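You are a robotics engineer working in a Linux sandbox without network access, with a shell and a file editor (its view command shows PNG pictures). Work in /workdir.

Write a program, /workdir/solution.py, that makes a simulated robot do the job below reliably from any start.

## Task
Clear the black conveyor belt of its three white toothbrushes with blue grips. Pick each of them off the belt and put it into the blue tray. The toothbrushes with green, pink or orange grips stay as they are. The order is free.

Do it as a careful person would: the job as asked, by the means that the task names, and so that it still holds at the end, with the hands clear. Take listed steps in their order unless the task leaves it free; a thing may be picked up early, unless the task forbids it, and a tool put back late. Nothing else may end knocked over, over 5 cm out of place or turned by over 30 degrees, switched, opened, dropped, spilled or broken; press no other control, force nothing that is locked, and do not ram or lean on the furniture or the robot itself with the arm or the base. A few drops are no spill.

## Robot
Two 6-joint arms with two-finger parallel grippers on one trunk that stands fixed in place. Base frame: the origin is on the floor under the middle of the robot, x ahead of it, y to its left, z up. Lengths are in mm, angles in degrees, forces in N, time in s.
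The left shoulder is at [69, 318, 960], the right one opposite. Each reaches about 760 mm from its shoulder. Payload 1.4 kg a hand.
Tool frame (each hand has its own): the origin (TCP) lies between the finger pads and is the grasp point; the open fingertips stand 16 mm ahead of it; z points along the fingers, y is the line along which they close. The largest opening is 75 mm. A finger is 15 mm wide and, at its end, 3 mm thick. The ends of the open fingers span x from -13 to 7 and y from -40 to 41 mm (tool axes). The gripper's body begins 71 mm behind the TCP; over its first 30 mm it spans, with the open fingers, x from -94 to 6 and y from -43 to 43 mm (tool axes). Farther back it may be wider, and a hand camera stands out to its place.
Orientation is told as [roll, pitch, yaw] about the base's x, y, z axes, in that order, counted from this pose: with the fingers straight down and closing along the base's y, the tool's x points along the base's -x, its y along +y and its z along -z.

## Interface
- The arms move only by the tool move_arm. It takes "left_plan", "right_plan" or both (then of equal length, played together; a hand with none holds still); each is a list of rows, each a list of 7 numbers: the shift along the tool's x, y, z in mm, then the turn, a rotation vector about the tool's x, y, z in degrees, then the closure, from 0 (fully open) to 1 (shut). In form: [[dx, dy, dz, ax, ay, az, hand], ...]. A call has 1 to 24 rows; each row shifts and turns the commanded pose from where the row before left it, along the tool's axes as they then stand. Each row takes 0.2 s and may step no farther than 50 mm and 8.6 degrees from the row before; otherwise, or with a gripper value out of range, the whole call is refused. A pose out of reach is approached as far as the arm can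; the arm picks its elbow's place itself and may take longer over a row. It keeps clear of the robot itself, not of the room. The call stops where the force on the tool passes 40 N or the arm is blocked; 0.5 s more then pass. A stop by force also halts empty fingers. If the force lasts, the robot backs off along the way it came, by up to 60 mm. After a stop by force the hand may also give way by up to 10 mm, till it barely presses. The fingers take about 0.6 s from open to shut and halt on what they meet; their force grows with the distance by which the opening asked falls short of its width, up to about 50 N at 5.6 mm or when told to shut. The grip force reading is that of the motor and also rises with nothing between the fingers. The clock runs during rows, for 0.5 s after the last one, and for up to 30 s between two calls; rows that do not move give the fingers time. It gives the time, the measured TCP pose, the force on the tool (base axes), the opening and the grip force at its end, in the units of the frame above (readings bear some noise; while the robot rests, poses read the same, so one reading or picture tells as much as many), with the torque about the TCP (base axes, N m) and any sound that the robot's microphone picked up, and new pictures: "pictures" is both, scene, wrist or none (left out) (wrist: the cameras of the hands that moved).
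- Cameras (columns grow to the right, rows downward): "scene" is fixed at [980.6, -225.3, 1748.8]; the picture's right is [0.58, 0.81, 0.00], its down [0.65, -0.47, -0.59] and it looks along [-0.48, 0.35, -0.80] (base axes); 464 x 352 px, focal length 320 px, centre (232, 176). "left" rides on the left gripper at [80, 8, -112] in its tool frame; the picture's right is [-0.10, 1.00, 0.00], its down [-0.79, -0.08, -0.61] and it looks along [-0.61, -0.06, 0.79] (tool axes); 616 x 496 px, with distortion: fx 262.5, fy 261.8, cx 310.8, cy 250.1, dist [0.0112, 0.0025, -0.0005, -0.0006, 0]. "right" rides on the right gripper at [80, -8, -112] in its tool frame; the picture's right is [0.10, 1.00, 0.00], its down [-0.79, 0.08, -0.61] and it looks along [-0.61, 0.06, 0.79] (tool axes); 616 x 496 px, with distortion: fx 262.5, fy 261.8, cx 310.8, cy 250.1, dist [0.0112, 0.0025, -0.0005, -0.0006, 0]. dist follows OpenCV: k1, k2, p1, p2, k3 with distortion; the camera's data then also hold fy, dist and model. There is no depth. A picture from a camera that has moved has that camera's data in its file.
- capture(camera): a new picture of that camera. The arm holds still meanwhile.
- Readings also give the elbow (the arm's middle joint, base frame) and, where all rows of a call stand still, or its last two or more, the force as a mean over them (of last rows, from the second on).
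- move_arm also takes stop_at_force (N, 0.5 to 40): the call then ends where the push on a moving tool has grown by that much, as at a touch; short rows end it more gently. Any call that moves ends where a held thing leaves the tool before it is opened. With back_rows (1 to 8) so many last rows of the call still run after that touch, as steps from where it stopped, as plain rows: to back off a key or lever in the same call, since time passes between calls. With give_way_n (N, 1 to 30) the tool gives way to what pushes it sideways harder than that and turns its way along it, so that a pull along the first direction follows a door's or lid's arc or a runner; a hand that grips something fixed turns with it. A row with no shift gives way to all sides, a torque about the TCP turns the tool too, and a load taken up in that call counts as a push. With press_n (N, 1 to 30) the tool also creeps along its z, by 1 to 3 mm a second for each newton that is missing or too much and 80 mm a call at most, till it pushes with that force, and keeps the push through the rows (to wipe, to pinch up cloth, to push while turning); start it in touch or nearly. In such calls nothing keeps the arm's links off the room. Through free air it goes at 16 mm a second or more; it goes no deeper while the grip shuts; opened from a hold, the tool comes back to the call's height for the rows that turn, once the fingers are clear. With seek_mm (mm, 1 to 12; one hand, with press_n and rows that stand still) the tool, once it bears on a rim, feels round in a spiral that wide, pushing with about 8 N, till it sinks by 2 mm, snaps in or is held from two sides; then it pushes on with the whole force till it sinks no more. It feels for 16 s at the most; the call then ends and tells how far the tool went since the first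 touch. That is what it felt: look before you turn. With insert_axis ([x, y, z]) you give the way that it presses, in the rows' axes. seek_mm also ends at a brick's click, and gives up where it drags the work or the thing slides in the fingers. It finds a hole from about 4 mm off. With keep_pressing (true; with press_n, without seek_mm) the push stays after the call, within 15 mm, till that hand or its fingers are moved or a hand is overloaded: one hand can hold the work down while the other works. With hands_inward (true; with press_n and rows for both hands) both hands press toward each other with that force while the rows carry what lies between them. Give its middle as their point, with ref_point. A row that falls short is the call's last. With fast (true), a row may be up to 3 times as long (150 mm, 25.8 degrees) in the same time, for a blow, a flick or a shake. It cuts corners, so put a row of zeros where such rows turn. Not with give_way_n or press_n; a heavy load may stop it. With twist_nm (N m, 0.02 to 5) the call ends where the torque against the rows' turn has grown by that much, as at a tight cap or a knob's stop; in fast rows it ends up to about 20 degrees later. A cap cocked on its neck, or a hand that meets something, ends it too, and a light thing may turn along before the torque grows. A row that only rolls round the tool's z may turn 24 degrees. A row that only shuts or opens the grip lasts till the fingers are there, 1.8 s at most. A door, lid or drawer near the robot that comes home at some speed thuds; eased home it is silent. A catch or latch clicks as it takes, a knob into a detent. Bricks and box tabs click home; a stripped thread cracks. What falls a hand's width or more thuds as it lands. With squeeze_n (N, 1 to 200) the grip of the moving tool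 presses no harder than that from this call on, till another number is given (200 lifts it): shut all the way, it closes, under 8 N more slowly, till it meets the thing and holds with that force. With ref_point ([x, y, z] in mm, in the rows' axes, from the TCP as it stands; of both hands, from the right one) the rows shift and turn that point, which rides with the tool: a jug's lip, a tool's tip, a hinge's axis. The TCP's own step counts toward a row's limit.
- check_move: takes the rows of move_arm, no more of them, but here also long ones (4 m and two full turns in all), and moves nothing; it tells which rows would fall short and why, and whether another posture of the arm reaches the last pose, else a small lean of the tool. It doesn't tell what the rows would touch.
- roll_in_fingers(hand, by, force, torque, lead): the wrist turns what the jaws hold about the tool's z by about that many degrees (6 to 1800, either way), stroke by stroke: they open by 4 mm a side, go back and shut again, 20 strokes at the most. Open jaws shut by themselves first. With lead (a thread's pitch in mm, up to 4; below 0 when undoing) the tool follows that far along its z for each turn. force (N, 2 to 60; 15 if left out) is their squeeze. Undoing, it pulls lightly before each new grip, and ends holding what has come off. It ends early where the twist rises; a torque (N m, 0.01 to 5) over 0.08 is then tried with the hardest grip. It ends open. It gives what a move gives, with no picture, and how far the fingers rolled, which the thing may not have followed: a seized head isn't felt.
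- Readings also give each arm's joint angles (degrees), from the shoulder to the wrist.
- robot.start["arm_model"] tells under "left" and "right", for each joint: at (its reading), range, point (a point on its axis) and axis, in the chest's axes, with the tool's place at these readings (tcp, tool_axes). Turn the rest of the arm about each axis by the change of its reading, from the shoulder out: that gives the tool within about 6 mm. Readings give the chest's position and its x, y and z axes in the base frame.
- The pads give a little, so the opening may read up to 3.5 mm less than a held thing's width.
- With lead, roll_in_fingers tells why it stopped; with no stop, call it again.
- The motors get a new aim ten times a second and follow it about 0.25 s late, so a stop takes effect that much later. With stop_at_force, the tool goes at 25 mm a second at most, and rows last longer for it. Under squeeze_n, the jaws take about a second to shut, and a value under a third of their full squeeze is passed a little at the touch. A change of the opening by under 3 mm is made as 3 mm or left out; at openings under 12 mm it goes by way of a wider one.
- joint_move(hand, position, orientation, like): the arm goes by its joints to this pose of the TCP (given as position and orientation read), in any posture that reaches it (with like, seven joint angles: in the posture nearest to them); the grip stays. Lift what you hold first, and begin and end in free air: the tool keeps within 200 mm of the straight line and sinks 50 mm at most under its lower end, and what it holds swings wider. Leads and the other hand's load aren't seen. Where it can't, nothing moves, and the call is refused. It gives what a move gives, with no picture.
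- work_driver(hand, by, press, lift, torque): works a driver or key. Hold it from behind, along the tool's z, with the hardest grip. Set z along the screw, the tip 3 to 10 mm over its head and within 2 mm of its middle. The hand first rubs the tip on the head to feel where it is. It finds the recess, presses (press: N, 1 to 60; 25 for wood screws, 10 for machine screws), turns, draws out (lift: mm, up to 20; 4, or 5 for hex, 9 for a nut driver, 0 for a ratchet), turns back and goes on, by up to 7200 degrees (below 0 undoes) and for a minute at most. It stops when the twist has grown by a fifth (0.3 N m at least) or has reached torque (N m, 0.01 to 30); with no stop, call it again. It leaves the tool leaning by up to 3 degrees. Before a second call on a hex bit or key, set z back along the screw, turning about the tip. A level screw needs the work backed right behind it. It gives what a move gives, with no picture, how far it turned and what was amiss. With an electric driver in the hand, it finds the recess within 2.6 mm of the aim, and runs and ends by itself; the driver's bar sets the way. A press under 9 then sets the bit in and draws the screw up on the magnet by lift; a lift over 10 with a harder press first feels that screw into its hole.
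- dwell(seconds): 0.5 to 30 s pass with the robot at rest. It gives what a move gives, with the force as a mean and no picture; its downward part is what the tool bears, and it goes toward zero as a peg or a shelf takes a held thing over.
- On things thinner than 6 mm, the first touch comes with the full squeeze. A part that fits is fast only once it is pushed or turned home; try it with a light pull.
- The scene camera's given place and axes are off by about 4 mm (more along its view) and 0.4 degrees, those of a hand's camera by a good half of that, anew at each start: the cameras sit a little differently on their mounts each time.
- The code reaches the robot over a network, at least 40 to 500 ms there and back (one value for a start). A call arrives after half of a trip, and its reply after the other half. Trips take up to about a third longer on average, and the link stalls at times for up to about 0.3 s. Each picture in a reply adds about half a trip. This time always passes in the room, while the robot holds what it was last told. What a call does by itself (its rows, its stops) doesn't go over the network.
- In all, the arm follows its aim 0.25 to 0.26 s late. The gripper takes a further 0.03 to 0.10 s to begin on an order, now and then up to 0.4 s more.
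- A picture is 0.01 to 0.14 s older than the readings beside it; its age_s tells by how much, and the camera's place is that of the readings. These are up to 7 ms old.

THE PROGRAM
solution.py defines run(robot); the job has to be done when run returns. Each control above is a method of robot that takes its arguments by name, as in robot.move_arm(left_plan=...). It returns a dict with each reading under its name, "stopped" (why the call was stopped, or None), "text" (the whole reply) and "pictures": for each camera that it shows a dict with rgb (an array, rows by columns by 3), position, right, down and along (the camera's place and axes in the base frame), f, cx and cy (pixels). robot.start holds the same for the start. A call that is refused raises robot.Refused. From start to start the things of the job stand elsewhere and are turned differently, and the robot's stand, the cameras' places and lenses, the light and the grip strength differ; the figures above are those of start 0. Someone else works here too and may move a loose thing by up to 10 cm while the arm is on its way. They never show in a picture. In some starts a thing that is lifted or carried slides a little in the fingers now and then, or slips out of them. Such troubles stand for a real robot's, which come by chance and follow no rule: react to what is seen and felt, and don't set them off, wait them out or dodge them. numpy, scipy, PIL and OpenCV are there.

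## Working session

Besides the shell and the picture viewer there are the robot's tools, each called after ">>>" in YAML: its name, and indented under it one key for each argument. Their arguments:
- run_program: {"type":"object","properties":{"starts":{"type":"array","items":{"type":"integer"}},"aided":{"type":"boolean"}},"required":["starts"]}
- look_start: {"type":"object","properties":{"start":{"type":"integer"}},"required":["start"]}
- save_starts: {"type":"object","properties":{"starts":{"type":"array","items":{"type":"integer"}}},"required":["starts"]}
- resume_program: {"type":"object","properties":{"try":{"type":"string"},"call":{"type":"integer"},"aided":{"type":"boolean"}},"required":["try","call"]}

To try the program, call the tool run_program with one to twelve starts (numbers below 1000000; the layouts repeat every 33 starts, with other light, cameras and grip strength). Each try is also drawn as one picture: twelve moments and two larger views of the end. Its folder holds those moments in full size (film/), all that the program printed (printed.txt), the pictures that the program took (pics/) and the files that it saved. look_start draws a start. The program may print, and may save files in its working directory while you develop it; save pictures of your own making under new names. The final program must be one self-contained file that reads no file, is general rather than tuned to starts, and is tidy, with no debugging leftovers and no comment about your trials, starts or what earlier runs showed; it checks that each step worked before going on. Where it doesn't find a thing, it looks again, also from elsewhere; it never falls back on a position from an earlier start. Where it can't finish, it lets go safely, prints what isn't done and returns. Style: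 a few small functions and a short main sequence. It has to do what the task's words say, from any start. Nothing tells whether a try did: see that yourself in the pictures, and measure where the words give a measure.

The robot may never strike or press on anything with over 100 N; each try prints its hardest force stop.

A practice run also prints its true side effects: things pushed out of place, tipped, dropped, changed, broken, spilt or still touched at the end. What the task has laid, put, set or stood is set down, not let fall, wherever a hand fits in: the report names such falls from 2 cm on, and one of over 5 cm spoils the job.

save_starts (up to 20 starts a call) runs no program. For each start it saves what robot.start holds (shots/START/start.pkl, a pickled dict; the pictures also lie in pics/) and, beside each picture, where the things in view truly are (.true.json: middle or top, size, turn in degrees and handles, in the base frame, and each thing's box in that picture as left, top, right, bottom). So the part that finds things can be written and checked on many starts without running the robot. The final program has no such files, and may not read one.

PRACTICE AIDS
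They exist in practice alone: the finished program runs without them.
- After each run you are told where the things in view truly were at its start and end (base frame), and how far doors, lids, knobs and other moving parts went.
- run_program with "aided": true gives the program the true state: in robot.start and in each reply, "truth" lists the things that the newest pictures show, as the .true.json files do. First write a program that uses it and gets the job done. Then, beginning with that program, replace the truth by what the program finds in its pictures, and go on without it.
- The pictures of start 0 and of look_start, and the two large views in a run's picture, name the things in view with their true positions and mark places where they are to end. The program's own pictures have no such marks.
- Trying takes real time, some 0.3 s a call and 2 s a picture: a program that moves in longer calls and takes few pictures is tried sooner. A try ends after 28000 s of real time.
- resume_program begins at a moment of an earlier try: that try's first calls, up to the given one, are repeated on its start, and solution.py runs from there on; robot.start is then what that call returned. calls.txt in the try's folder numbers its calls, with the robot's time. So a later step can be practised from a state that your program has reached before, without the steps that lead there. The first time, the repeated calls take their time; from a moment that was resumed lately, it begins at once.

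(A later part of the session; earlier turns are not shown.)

View /tmp/ov0.png

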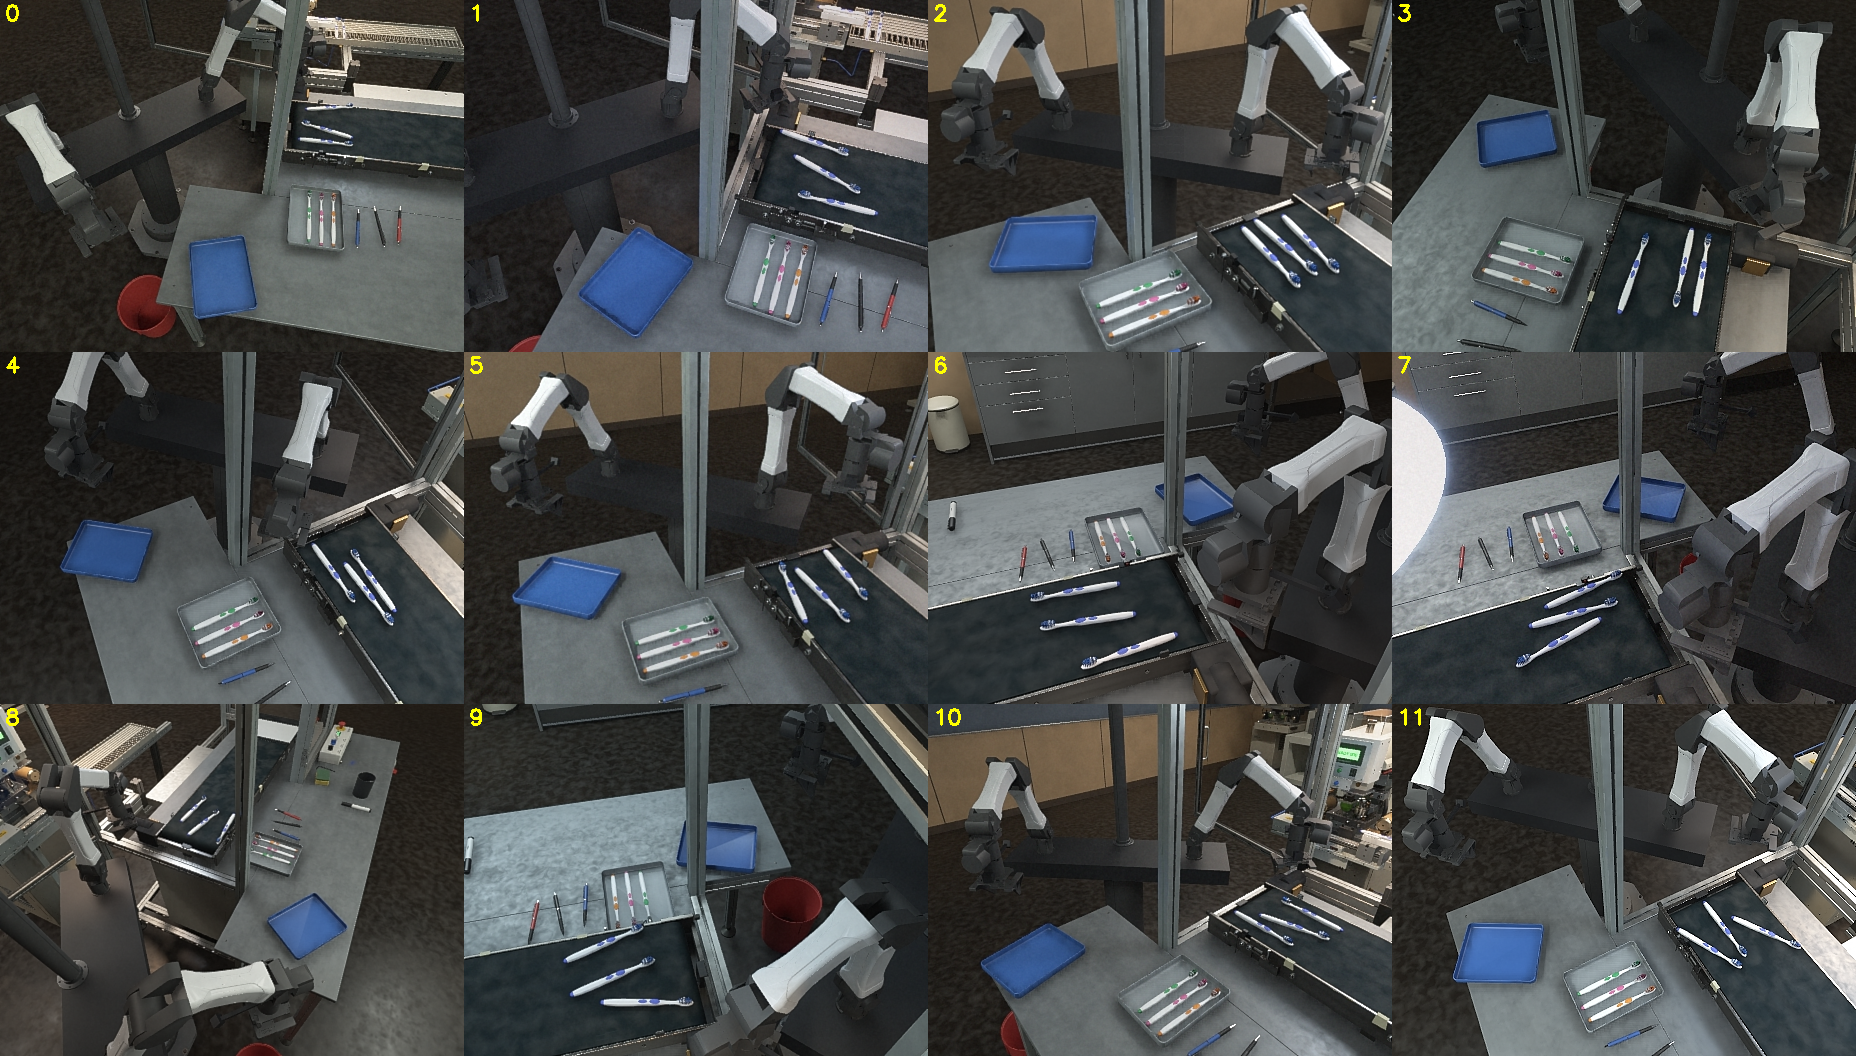

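View /tmp/ov1.png

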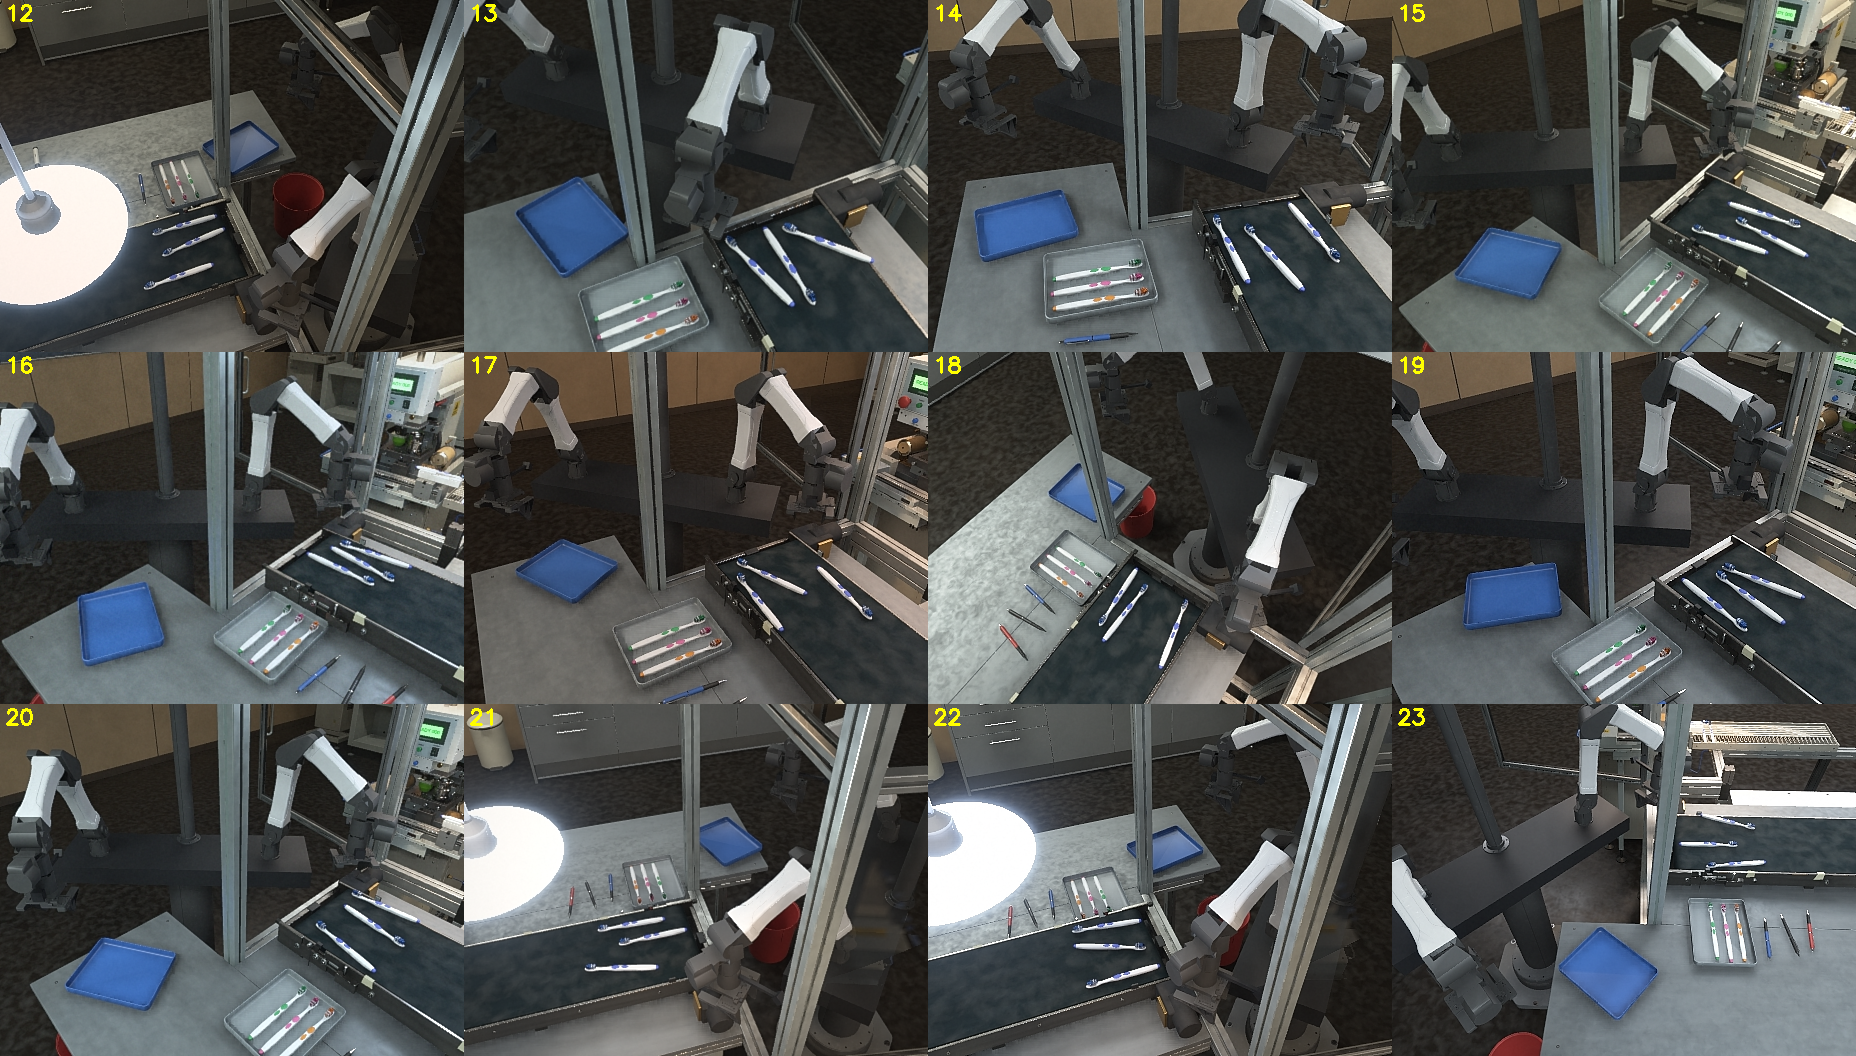

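View /tmp/ov2.png

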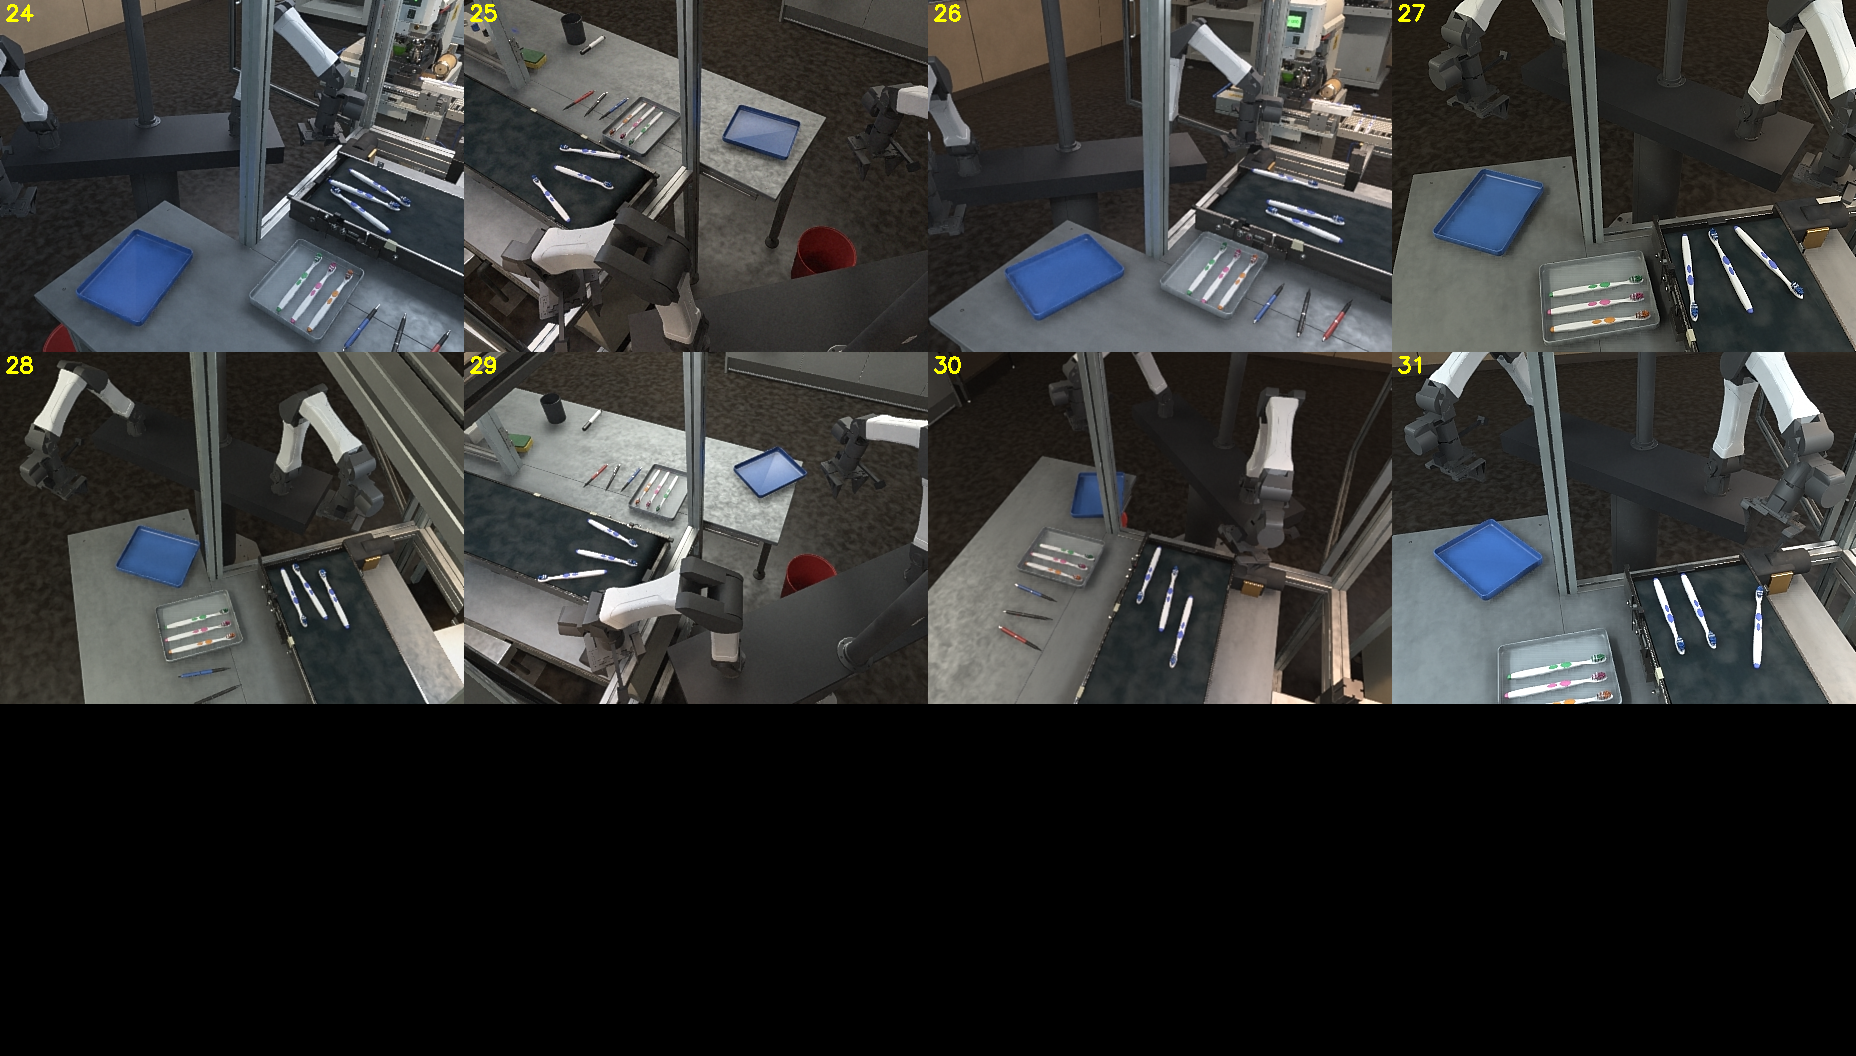

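```bash
cd /workdir; mkdir -p dev; cat > dev/common.py <<'E'
import pickle, json, numpy as np, cv2
def load(s):
    d=pickle.load(open(f'/workdir/shots/{s}/start.pkl','rb'))
    t=json.load(open(f'/workdir/shots/{s}/pics/000_scene.true.json'))['things']
    return d,t
def project(p,P):
    q=np.asarray(P,float)-np.asarray(p['position'])
    z=q@np.asarray(p['along']); x=q@np.asarray(p['right'])/z; y=q@np.asarray(p['down'])/z
    if 'dist' in p:
        k1,k2,p1,p2,k3=p['dist']; r2=x*x+y*y; g=1+k1*r2+k2*r2*r2+k3*r2**3
        x,y=x*g+2*p1*x*y+p2*(r2+2*x*x), y*g+p1*(r2+2*y*y)+2*p2*x*y
    u=p['cx']+p['f']*x; v=p['cy']+p.get('fy',p['f'])*y
    u=np.where(z>1,u,-1e4); v=np.where(z>1,v,-1e4)
    return np.stack([u,v],-1)
def ortho(p,z,x0,x1,y0,y1,res):
    xs=np.arange(x1,x0,-res); ys=np.arange(y1,y0,-res)
    X,Y=np.meshgrid(xs,ys,indexing='ij')
    uv=project(p,np.stack([X,Y,np.full_like(X,z)],-1)).astype(np.float32)
    return cv2.remap(p['rgb'],uv[...,0],uv[...,1],cv2.INTER_CUBIC)
E
cat > /tmp/o.py <<'E'
import sys; sys.path.insert(0,'/workdir/dev')
from common import *
ims=[]
for s in [0,1,3,4,13,28]:
    d,t=load(s); p=d['pictures']['scene']
    im=ortho(p,830.,0.,900.,-300.,900.,2.)[:,:,::-1].copy()
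    for x in range(0,900,100):
        cv2.line(im,(0,(900-x)//2),(600,(900-x)//2),(0,90,90),1); cv2.putText(im,str(x),(0,(900-x)//2),0,0.4,(0,255,255),1)
    for y in range(-300,900,100):
        cv2.line(im,((900-y)//2,0),((900-y)//2,450),(0,90,90),1); cv2.putText(im,str(y),((900-y)//2,12),0,0.4,(0,255,255),1)
    cv2.putText(im,str(s),(40,440),0,0.7,(0,255,255),2)
    ims.append(im)
cv2.imwrite('/tmp/o.png',np.vstack([np.hstack(ims[:3]),np.hstack(ims[3:])]))
E
python3 /tmp/o.py
```

```text
(no output)
```

View /tmp/o.png

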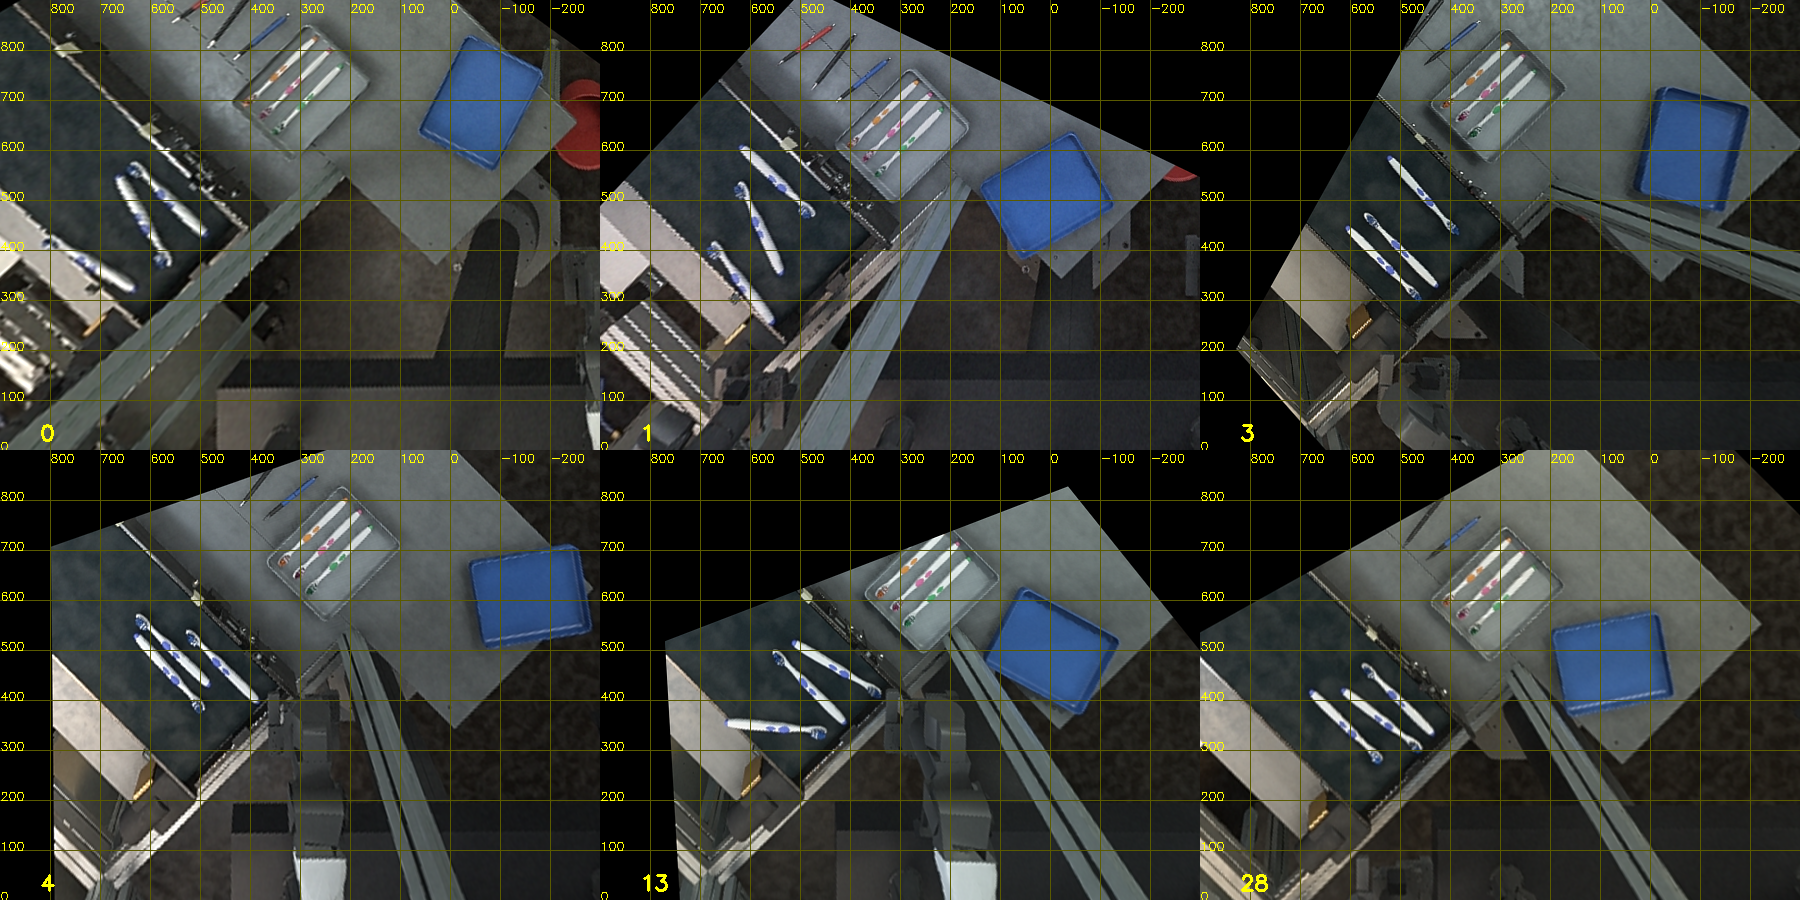

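```bash
cd /workdir; cat > /tmp/o.py <<'E'
import sys; sys.path.insert(0,'/workdir/dev')
from common import *
ims=[]
for s,(x0,y0) in [(31,(264,0)),(30,(230,60)),(14,(264,0)),(27,(0,0)),(2,(0,0)),(6,(250,80))]:
    d,t=load(s); p=d['pictures']['scene']
    im=p['rgb'][y0:y0+260,x0:x0+200,::-1]
    im=(255*(im/255.)**0.6).astype(np.uint8)
    im=cv2.resize(im,None,fx=2.4,fy=2.4,interpolation=cv2.INTER_CUBIC)
    cv2.putText(im,str(s),(5,20),0,0.7,(0,255,255),2)
    ims.append(im)
cv2.imwrite('/tmp/o.png',np.vstack([np.hstack(ims[:3]),np.hstack(ims[3:])]))
for s in range(32):
    d,t=load(s); print(s,d['left_position'],d['left_wrist_force'],d['left_joint angles'],d['pictures']['left']['f'],d['pictures']['left']['rgb'].shape)
E
python3 /tmp/o.py
```

```text
0 [190.8, 627.8, 890.6] [-1.6, 0.2, 0.0] [-62.0, 23.1, 0.0, 97.1, 58.3, 90.0, -61.8] 262.5 (496, 616, 3)
1 [158.7, 537.6, 884.3] [0.5, 0.9, 0.0] [-58.9, 6.0, 0.0, 120.7, 53.9, 90.2, -58.8] 262.5 (496, 616, 3)
2 [160.6, 542.0, 888.7] [1.3, -0.4, 0.3] [-58.9, 5.0, 0.0, 120.6, 53.2, 90.4, -58.7] 262.5 (496, 616, 3)
3 [187.1, 546.1, 918.5] [1.7, -1.0, 1.0] [-56.7, 1.3, 0.0, 116.8, 55.3, 87.0, -58.8] 262.5 (496, 616, 3)
4 [398.1, 301.0, 885.2] [0.0, 0.9, -0.2] [0.0, 26.7, 0.0, 93.3, 59.7, 90.4, -0.3] 262.5 (496, 616, 3)
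5 [158.5, 537.3, 980.6] [0.2, -0.1, 0.0] [-58.9, 1.7, 0.0, 102.8, 76.2, 90.2, -58.8] 262.5 (496, 616, 3)
6 [158.1, 538.1, 981.4] [0.2, -0.1, -1.4] [-58.9, 1.8, 0.0, 102.6, 76.3, 90.5, -58.7] 262.5 (496, 616, 3)
7 [157.6, 537.8, 980.9] [0.3, 0.1, -0.5] [-58.9, 1.7, 0.0, 102.9, 76.2, 90.5, -58.8] 262.5 (496, 616, 3)
8 [160.7, 538.7, 893.6] [-0.2, 0.7, 0.1] [-59.0, 4.5, 0.0, 119.9, 55.1, 89.8, -58.6] 262.5 (496, 616, 3)
9 [157.8, 540.5, 888.8] [-0.1, -1.0, 1.2] [-59.3, 5.0, 0.0, 120.6, 53.9, 90.3, -59.2] 262.5 (496, 616, 3)
10 [191.9, 625.4, 889.8] [0.5, -0.4, -0.1] [-61.7, 23.3, 0.0, 97.1, 58.9, 89.6, -61.9] 262.5 (496, 616, 3)
11 [158.2, 537.9, 980.8] [-0.4, -0.2, -0.2] [-58.9, 1.8, 0.0, 102.8, 76.2, 90.4, -58.7] 262.5 (496, 616, 3)
12 [160.9, 538.4, 885.2] [-0.1, 0.4, 0.2] [-58.9, 5.9, 0.0, 120.5, 53.8, 89.7, -58.7] 262.5 (496, 616, 3)
13 [397.3, 299.5, 885.7] [-0.7, 0.3, -0.3] [0.4, 26.6, 0.0, 93.2, 60.0, 90.5, -0.2] 262.5 (496, 616, 3)
14 [157.6, 537.9, 985.6] [0.4, -0.6, 0.0] [-58.9, 1.8, 0.0, 101.7, 77.3, 90.6, -58.6] 262.5 (496, 616, 3)
15 [160.3, 540.7, 889.5] [0.3, -0.4, 0.5] [-58.9, 4.9, 0.0, 120.5, 53.7, 90.3, -58.8] 262.5 (496, 616, 3)
16 [161.1, 538.5, 892.0] [0.1, 0.6, 0.3] [-58.8, 4.7, 0.0, 120.0, 54.8, 89.8, -58.8] 262.5 (496, 616, 3)
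17 [161.2, 538.7, 892.1] [-0.1, -0.6, 0.6] [-58.9, 4.8, 0.0, 120.0, 54.9, 89.7, -58.8] 262.5 (496, 616, 3)
18 [159.9, 540.2, 888.7] [-0.5, 1.0, 0.0] [-58.9, 5.1, 0.0, 120.5, 53.8, 90.3, -58.9] 262.5 (496, 616, 3)
19 [157.6, 537.6, 979.8] [0.7, 0.0, -0.1] [-58.9, 1.6, 0.0, 103.1, 76.0, 90.5, -58.8] 262.5 (496, 616, 3)
20 [160.0, 539.7, 884.8] [0.3, 0.7, 0.3] [-58.9, 6.0, 0.0, 120.6, 53.5, 90.3, -58.8] 262.5 (496, 616, 3)
21 [189.2, 615.8, 906.2] [0.3, -0.2, 0.0] [-61.2, 21.5, 0.0, 95.8, 63.0, 90.1, -61.0] 262.5 (496, 616, 3)
22 [157.8, 540.1, 888.2] [0.1, -0.8, 0.7] [-59.3, 5.0, 0.0, 120.7, 53.8, 90.2, -59.2] 262.5 (496, 616, 3)
23 [155.3, 524.7, 895.8] [0.4, -0.9, 1.0] [-58.4, 4.3, 0.0, 120.0, 58.5, 89.7, -58.5] 262.5 (496, 616, 3)
24 [159.7, 541.7, 880.9] [-0.5, -0.1, -1.2] [-58.9, 6.3, 0.0, 121.2, 52.2, 90.6, -59.2] 262.5 (496, 616, 3)
25 [161.6, 538.6, 889.6] [0.3, -0.8, 0.4] [-58.7, 4.9, 0.0, 120.5, 54.1, 89.8, -59.3] 262.5 (496, 616, 3)
26 [161.9, 538.4, 887.3] [0.6, 0.3, -1.2] [-58.9, 5.4, 0.0, 120.4, 54.0, 89.3, -59.3] 262.5 (496, 616, 3)
27 [158.5, 537.3, 885.8] [0.1, 0.1, -0.2] [-58.8, 4.9, 0.0, 121.5, 53.4, 90.4, -59.3] 262.5 (496, 616, 3)
28 [156.3, 543.4, 980.8] [0.2, -0.2, -0.7] [-59.7, 2.7, 0.0, 101.9, 76.3, 90.7, -59.4] 262.5 (496, 616, 3)
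29 [159.2, 539.5, 889.4] [-0.3, -0.6, 0.5] [-58.9, 5.7, 0.0, 119.8, 54.8, 90.4, -58.8] 262.5 (496, 616, 3)
30 [262.0, 543.3, 919.0] [1.5, -1.0, 0.5] [-54.1, 1.9, 0.0, 116.6, 46.1, 70.2, -59.3] 262.5 (496, 616, 3)
31 [245.0, 495.2, 921.3] [0.8, -2.2, 2.3] [-54.1, 0.6, 0.0, 117.1, 57.1, 65.3, -58.9] 262.5 (496, 616, 3)
```

View /tmp/o.png

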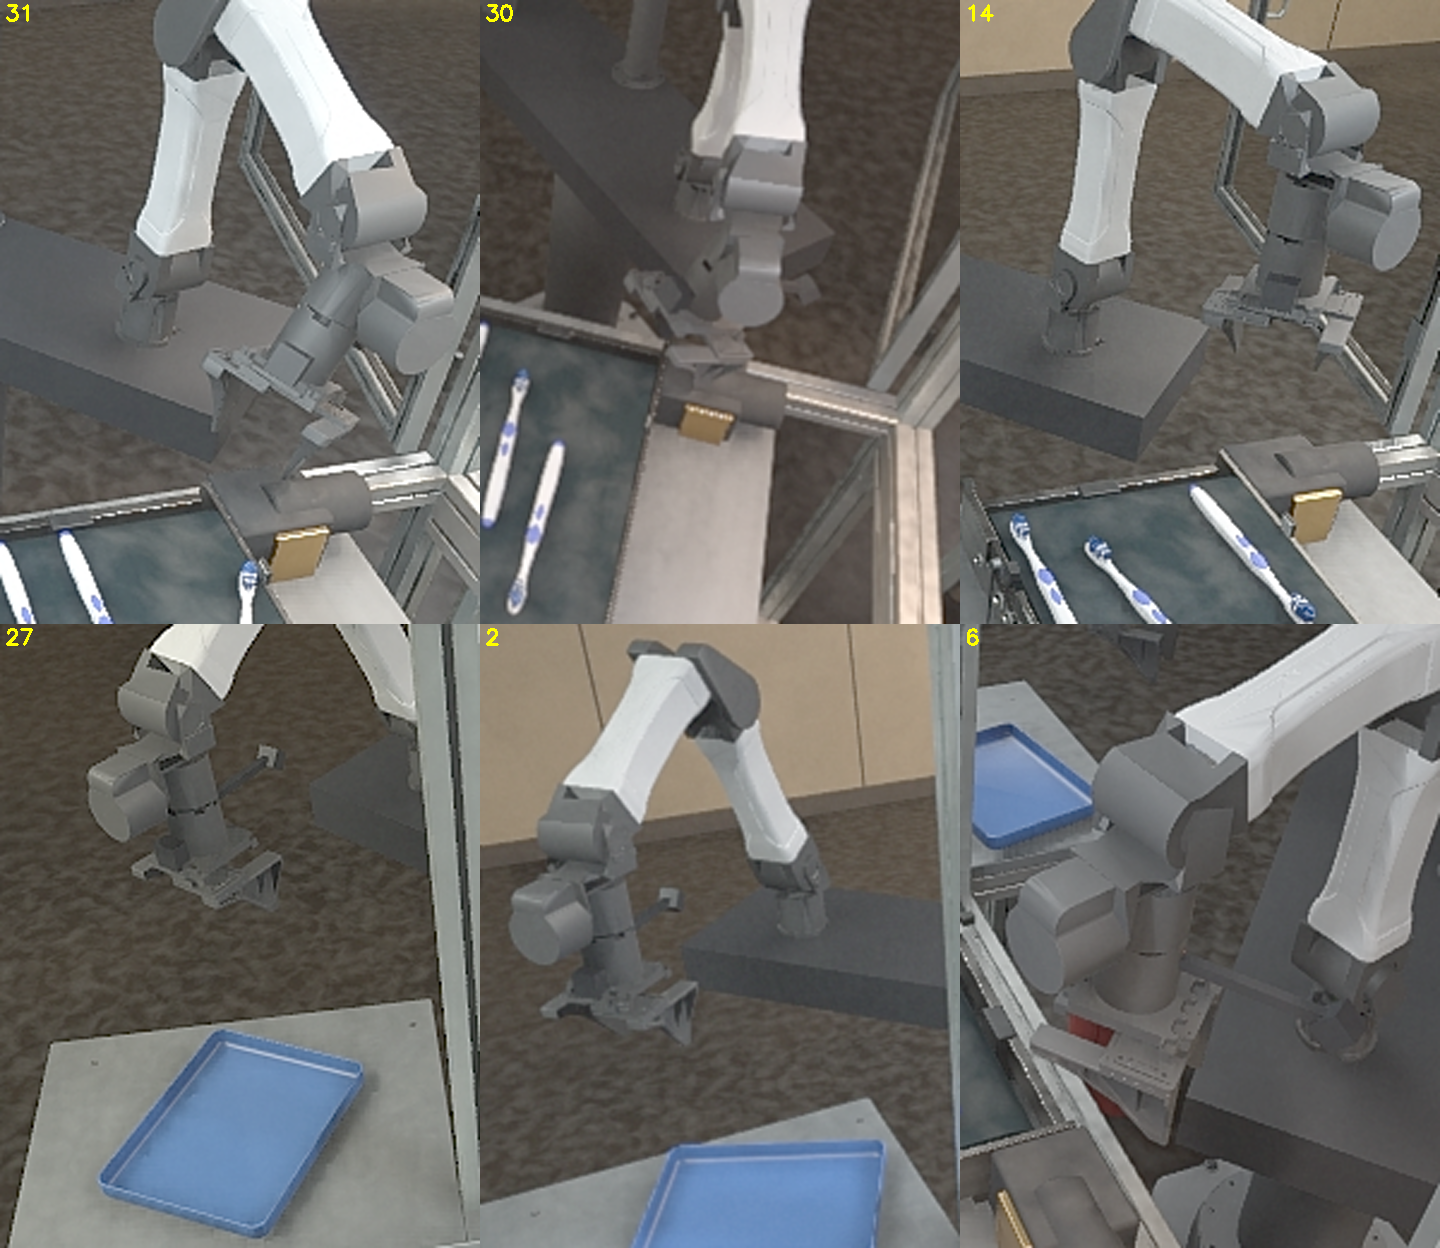

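```bash
cd /workdir; cat > dev/kin.py <<'E'
import numpy as np
from scipy.spatial.transform import Rotation as Rot
DOWN=np.diag([-1.,1.,-1.])
AXIS={'left':np.array([60.,300.,960.]),'right':np.array([60.,-300.,960.])}
def pose_of(r,hand):
    return np.array(r[hand+'_position'],float), Rot.from_euler('xyz',r[hand+'_orientation'],degrees=True).as_matrix()@DOWN
def tool(yaw,tilt,roll=0):
    """fingers down, then leaning forward by tilt, heading yaw"""
    return Rot.from_euler('ZXY',[yaw,roll,-tilt],degrees=True).as_matrix()@DOWN
def ik(hand,p,R):
    W=p-44.1*R[:,0]-166.2*R[:,2]-AXIS[hand]
    b=np.arctan2(W[1],W[0]); e=np.array([np.cos(b),np.sin(b),0]); n=np.array([-e[1],e[0],0])
    z=R[:,2]; side=np.arcsin(np.clip(z@n,-1,1)); pitch=np.arctan2(z@e,-z[2])
    r=np.hypot(W[0],W[1])-20-74*np.sin(pitch); h=W[2]+74*np.cos(pitch)
    D=np.hypot(r,h); L1,L2=264.,252.2
    if D>L1+L2: return None
    a1=np.arctan2(h,r)+np.arccos(np.clip((L1*L1+D*D-L2*L2)/(2*L1*D),-1,1))
    a2=np.arctan2(h-L1*np.sin(a1),r-L1*np.cos(a1))
    j2=90-np.degrees(a1); j4=np.degrees(a1-a2)+13.7; j5=180-j2-j4-np.degrees(pitch)
    x0=-(np.cos(pitch)*e+np.sin(pitch)*np.array([0,0,1.])); y0=np.cross(z,x0)
    j7=np.degrees(np.arctan2(R[:,0]@y0,R[:,0]@x0))
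    return np.array([np.degrees(b),j2,j4,j5,np.degrees(side),j7,D])
E
cat > /tmp/t.py <<'E'
import sys; sys.path.insert(0,'/workdir/dev')
from common import *; from kin import *
np.set_printoptions(precision=1,suppress=True)
for s in [0,3,30,31,5]:
    d,t=load(s)
    for h in ['left','right']:
        p,R=pose_of(d,h); print(s,h,ik(h,p,R),d[h+'_joint angles'], np.abs(R.T-np.array(d['arm_model'][h]['tool_axes'])).max().round(4))
for tilt in range(0,65,5):
    o=[]
    for z in (845,910):
        r=800
        while ik('left',np.array([60.+r,300,z]),tool(0,tilt)) is None: r-=1
        o.append(r)
    print(tilt,o,'cam h',round(112*np.cos(np.radians(tilt))-80*np.sin(np.radians(tilt))))
for s in range(32):
    d,t=load(s)
    tr=[x for x in t if x['name']=='blue tray'][0]; c=np.array(tr['centre'])
    o=[]
    for h in ('left','right'):
        v=c-AXIS[h]; b=np.degrees(np.arctan2(v[1],v[0])); o+=[np.hypot(*v[:2]).round(),b.round(),((tr['yaw']+90-b+90)%180-90).round()]
    bs=[]
    for x in t:
        if x['name']=='blank toothbrush':
            v=np.array(x['centre'])-AXIS['left']; b=np.degrees(np.arctan2(v[1],v[0])); bs.append((int(np.hypot(*v[:2])),int((x['yaw']-b+90)%180-90)))
    print(s,np.array(o),bs)
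E
python3 /tmp/t.py
```

```text
0 left [ 61.9  23.1  97.1  58.3  -0.   61.8 385.5] [-62.0, 23.1, 0.0, 97.1, 58.3, 90.0, -61.8] 0.0007
0 right [  0.2  26.9  93.1  60.1   0.4  -0.3 397.1] [0.2, 26.8, 0.0, 93.3, 60.0, 89.6, -0.3] 0.0008
3 left [ 56.7   1.3 116.7  55.4  -3.   58.8 321.4] [-56.7, 1.3, 0.0, 116.8, 55.3, 87.0, -58.8] 0.0005
3 right [ -0.3  26.8  93.3  59.9   0.4  -0.3 396.7] [-0.3, 26.7, 0.0, 93.4, 59.9, 89.6, -0.3] 0.0006
30 left [ 54.    1.9 116.6  46.1 -19.8  59.3 321.9] [-54.1, 1.9, 0.0, 116.6, 46.1, 70.2, -59.3] 0.0007
30 right [  0.1  26.9  93.2  60.    0.4  -0.3 396.9] [0.1, 26.8, 0.0, 93.4, 59.9, 89.6, -0.3] 0.0007
31 left [ 54.1   0.6 117.1  57.1 -24.7  58.8 320.2] [-54.1, 0.6, 0.0, 117.1, 57.1, 65.3, -58.9] 0.0007
31 right [  0.1  26.9  93.1  60.   -0.4  -0.3 397.2] [0.1, 26.8, 0.0, 93.3, 59.9, 90.4, -0.3] 0.0009
5 left [ 58.9   1.7 102.8  76.2   0.3  58.7 367.9] [-58.9, 1.7, 0.0, 102.8, 76.2, 90.2, -58.8] 0.0003
5 right [  0.1  26.8  93.1  59.6   0.4  -0.2 397.3] [0.1, 26.8, 0.0, 93.2, 59.5, 89.6, -0.2] 0.0006
0 [476, 455] cam h 112
5 [497, 475] cam h 105
10 [518, 496] cam h 96
15 [539, 518] cam h 87
20 [561, 540] cam h 78
25 [583, 562] cam h 68
30 [605, 585] cam h 57
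35 [626, 608] cam h 46
40 [647, 630] cam h 34
45 [667, 652] cam h 23
50 [686, 673] cam h 11
55 [704, 692] cam h -1
60 [720, 710] cam h -13
0 [745. -30.   3. 684.  19. -46.] [(524, 24), (508, 3), (495, 18)]
1 [541. -32. -28. 554.  34.  86.] [(553, 25), (422, -2), (487, -5)]
2 [633. -34. -35. 578.  25.  86.] [(503, 27), (474, 26), (467, 11)]
3 [657. -33.  19. 602.  24. -38.] [(510, 19), (436, 8), (436, 13)]
4 [719. -40. -41. 572.  14.  85.] [(478, 27), (541, 20), (509, 13)]
5 [666. -32. -51. 615.  23.  74.] [(467, 7), (473, 16), (420, -3)]
6 [522. -32.  -2. 552.  36. -70.] [(560, 13), (531, 1), (465, 3)]
7 [543. -31.  39. 566.  35. -27.] [(459, 34), (477, 14), (507, 23)]
8 [740. -31.  42. 670.  19.  -8.] [(524, 38), (468, 11), (496, 8)]
9 [556. -28.  53. 593.  34.  -9.] [(549, 41), (507, 31), (432, -2)]
10 [721. -35.   1. 616.  17. -51.] [(524, 24), (548, 31), (534, 7)]
11 [687. -30. -44. 651.  24.  82.] [(488, 47), (438, 14), (487, 35)]
12 [589. -31. -86. 584.  30.  33.] [(504, 32), (465, 34), (499, 15)]
13 [534. -33. -85. 546.  35.  27.] [(469, 42), (454, 20), (422, 48)]
14 [641. -27.  -8. 651.  28. -63.] [(485, 23), (500, 26), (434, 4)]
15 [576. -38. -73. 517.  28.  41.] [(522, 38), (567, 14), (504, 20)]
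16 [621. -34.  53. 576.  26.  -7.] [(465, 5), (454, 20), (465, 13)]
17 [595. -36. -68. 540.  27.  49.] [(543, 23), (463, 46), (545, 0)]
18 [591. -29. -14. 606.  31. -74.] [(470, 32), (476, 20), (417, 17)]
19 [477. -37. -35. 493.  39.  69.] [(459, 20), (471, 11), (448, 24)]
20 [646. -36. -67. 571.  23.  54.] [(506, 16), (469, 5), (441, 10)]
21 [594. -33.   6. 571.  29. -56.] [(568, 19), (501, 18), (581, -6)]
22 [572. -32. -90. 565.  31.  27.] [(474, 19), (457, -3), (428, 6)]
23 [591. -33.  40. 569.  29. -22.] [(558, 32), (454, 20), (505, -14)]
24 [620. -29.  -5. 617.  29. -63.] [(519, 0), (488, 12), (496, -8)]
25 [704. -30.  84. 654.  22.  32.] [(599, 49), (528, 31), (521, -4)]
26 [596. -33. -30. 571.  29.  88.] [(574, 13), (427, 5), (543, 18)]
27 [685. -33.  50. 617.  21.  -4.] [(519, 24), (482, 31), (446, 36)]
28 [475. -27. -52. 570.  42.  59.] [(441, 15), (427, 17), (460, 1)]
29 [714. -38. -45. 580.  16.  81.] [(502, 16), (445, 25), (483, 35)]
30 [523. -32. -85. 552.  36.  27.] [(478, 27), (503, 21), (562, 9)]
31 [636. -34. -65. 582.  25.  56.] [(504, 32), (474, 26), (501, -13)]
```

```bash
cd /workdir; cat > solution.py <<'E'
import numpy as np, pickle
from scipy.spatial.transform import Rotation as Rot
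DOWN=np.diag([-1.,1.,-1.])
np.set_printoptions(precision=1,suppress=True,linewidth=200)
def pose_of(r,hand='left'):
    return np.array(r[hand+'_position'],float), Rot.from_euler('xyz',r[hand+'_orientation'],degrees=True).as_matrix()@DOWN
def tool(yaw,tilt,roll=0):
    return Rot.from_euler('ZXY',[yaw,roll,-tilt],degrees=True).as_matrix()@DOWN
def rows(p,R,q,S,g,step=40,turn=8):
    w=Rot.from_matrix(R.T@S).as_rotvec(degrees=True)
    n=int(max(1,np.ceil(np.linalg.norm(q-p)/step),np.ceil(np.linalg.norm(w)/turn)))
    out=[]
    for i in range(n):
        out.append([*(R.T@(q-p)/n),*(w/n),g]); R=R@Rot.from_rotvec(w/n,degrees=True).as_matrix()
    return [[float(v) for v in r] for r in out]
def run(robot):
    log=[]
    r=robot.start
    st={'p':pose_of(r)[0],'R':pose_of(r)[1]}
    def go(q,S,g=0,**k):
        q=np.array(q,float)
        r=robot.move_arm(left_plan=rows(st['p'],st['R'],q,S,g),**k)
        st['p'],st['R']=q,S
        p,R=pose_of(r)
        print('t',r['time_s'],'cmd',q,'err',p-q,Rot.from_matrix(R@S.T).as_rotvec(degrees=True),'F',r['left_wrist_force'],r['left_grip_width'],r['stopped'],r['left_joint angles'])
        log.append(r)
        return r
    p,R=pose_of(r)
    r=go(p+[0,0,110],R); print(r['text']); print(r.keys())
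    go(st['p'],R); go(st['p'],R)
    go([330,500,1020],tool(45,0),pictures='both')
    go([420,500,1000],tool(45,10),pictures='wrist')
    go([470,500,980],tool(45,25),pictures='wrist')
    go([470,500,980],tool(45,25),0.6,pictures='wrist')
    go([470,500,980],tool(45,25),1,pictures='wrist')
    c=robot.check_move(left_plan=rows(st['p'],st['R'],np.array([700,600,950.]),st['R'],0,step=60)); print(c)
    go([330,400,1000],tool(20,10),pictures='wrist')
    go([300,280,1000],tool(-5,10),pictures='both')
    go([280,150,1000],tool(-33,10),pictures='wrist')
    go([480,50,960],tool(-32,25),pictures='both')
    go([600,-20,920],tool(-31,45),pictures='both')
    go([635,-45,900],tool(-31,50),pictures='both')
    go(st['p'],st['R']); go(st['p'],st['R'])
    go([650,-55,900],tool(-31,50),pictures='both')
    pickle.dump(log,open('log.pkl','wb'))
E
```

```text
(no output)
```

>>> run_program:
  starts: [0]
  aided: true

```text
start 0: the program ran to its end; ended at 27 s after 18 calls; force stops 0; side effects: none; picture: runs/004_start0/film.png
truly, at the start (base frame, mm): blank toothbrush middle [552.0, 481.0, 909.0], turned 45.0 degrees; blue tray middle [705.0, -73.0, 841.0], turned -117.0 degrees; blank toothbrush middle [515.0, 528.0, 909.0], turned -150.0 degrees; blank toothbrush middle [436.0, 622.0, 909.0], turned 59.0 degrees
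truly, at the end (base frame, mm): blank toothbrush middle [552.0, 481.0, 909.0], turned 45.0 degrees; blue tray middle [705.0, -73.0, 841.0], turned -117.0 degrees; blank toothbrush middle [515.0, 528.0, 909.0], turned -150.0 degrees; blank toothbrush middle [436.0, 622.0, 909.0], turned 59.0 degrees; blank green-grip toothbrush middle [712.0, 265.0, 843.0], turned 135.0 degrees; grey tray middle [727.0, 277.0, 841.0], turned 45.0 degrees; blank pink-grip toothbrush middle [743.0, 288.0, 843.0], turned 135.0 degrees
 tray', 'centre': [705.0, -73.0, 841.0], 'size': [170.0, 215.0, 22.0], 'yaw': -117.0, 'tilt': 0, 'foot_top_z': [830.0, 852.0]}, {'name': 'blank toothbrush', 'centre': [515.0, 528.0, 909.0], 'size': [186.0, 14.0, 18.0], 'yaw': -150.0, 'tilt': 0, 'foot_top_z': [900.0, 918.0]}, {'name': 'blank toothbrush', 'centre': [436.0, 622.0, 909.0], 'size': [186.0, 14.0, 18.0], 'yaw': 59.0, 'tilt': 0, 'foot_top_z': [900.0, 918.0]}, {'name': 'blank green-grip toothbrush', 'centre': [712.0, 265.0, 843.0], 'size': [186.0, 14.0, 18.0], 'yaw': 135.0, 'tilt': 0, 'foot_top_z': [834.0, 852.0]}, {'name': 'grey tray', 'centre': [727.0, 277.0, 841.0], 'size': [170.0, 215.0, 22.0], 'yaw': 45.0, 'tilt': 0, 'foot_top_z': [830.0, 852.0]}, {'name': 'blank pink-grip toothbrush', 'centre': [743.0, 288.0, 843.0], 'size': [186.0, 14.0, 18.0], 'yaw': 135.0, 'tilt': 0, 'foot_top_z': [834.0, 852.0]}, {'name': 'blank orange-grip toothbrush', 'centre': [767.0, 317.0, 843.0], 'size': [186.0, 14.0, 18.0], 'yaw': 134.0, 'tilt': 0, 'foot_top_z': [834.0, 852.0]}, {'name': 'pen', 'centre': [833.0, 362.0, 835.0], 'size': [142.0, 12.0, 10.0], 'yaw': 129.0, 'tilt': 0, 'foot_top_z': [830.0, 840.0]}], 'pictures': {}}
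t 13.4 cmd [ 330.  400. 1000.] err [-46.3  30.1  -5.5] [ 0.7 -0.4 -9.8] F [-0.3, -0.6, -1.4] 75.0 None [-28.9, -3.2, 0.0, 103.5, 69.5, 87.1, -18.5]
t 15.3 cmd [ 300.  280. 1000.] err [-65.7  37.   -5.8] [  0.3  -0.8 -10. ] F [2.9, 2.5, 2.2] 75.0 None [-3.9, -21.5, 0.0, 117.8, 73.5, 86.9, -18.7]
t 17.3 cmd [ 280.  150. 1000.] err [-92.4  42.8  -9.8] [  0.5   0.1 -10. ] F [-1.3, 2.3, -2.7] 75.0 None [40.6, -22.4, 0.0, 119.3, 73.5, 89.9, -2.4]
t 19.4 cmd [480.  50. 960.] err [-114.9   10.    -8. ] [  0.7  -0.1 -10. ] F [-3.5, 1.5, -0.8] 75.0 None [38.2, 12.6, 0.0, 97.8, 45.1, 89.0, -3.7]
t 21.3 cmd [600. -20. 920.] err [-128.1   -7.2   -7.1] [  0.6  -0.1 -10.1] F [-7.5, 4.7, -0.8] 75.0 None [38.1, 29.0, 0.0, 92.4, 14.0, 88.3, -2.5]
t 22.8 cmd [635. -45. 900.] err [-131.5  -12.1   -7.2] [ 0.5  0.1 -9.9] F [-6.5, 5.7, -0.6] 75.0 None [38.5, 37.0, 0.0, 87.5, 5.9, 88.4, -1.9]
t 24.1 cmd [635. -45. 900.] err [-131.5  -12.1   -7.1] [ 0.5  0.1 -9.9] F [-4.2, 4.1, 1.0] 75.0 None [38.5, 37.0, 0.0, 87.5, 6.0, 88.4, -1.9]
t 25.1 cmd [635. -45. 900.] err [-131.5  -12.2   -7.1] [ 0.5  0.1 -9.9] F [-5.4, 3.3, -0.2] 75.0 None [38.5, 37.0, 0.0, 87.4, 6.0, 88.4, -1.9]
t 26.2 cmd [650. -55. 900.] err [-131.5  -16.3   -4.8] [  0.1  -0.6 -10.1] F [-7.5, 7.2, -0.3] 75.0 None [38.7, 40.9, 0.0, 80.7, 8.0, 88.5, -1.8]
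```

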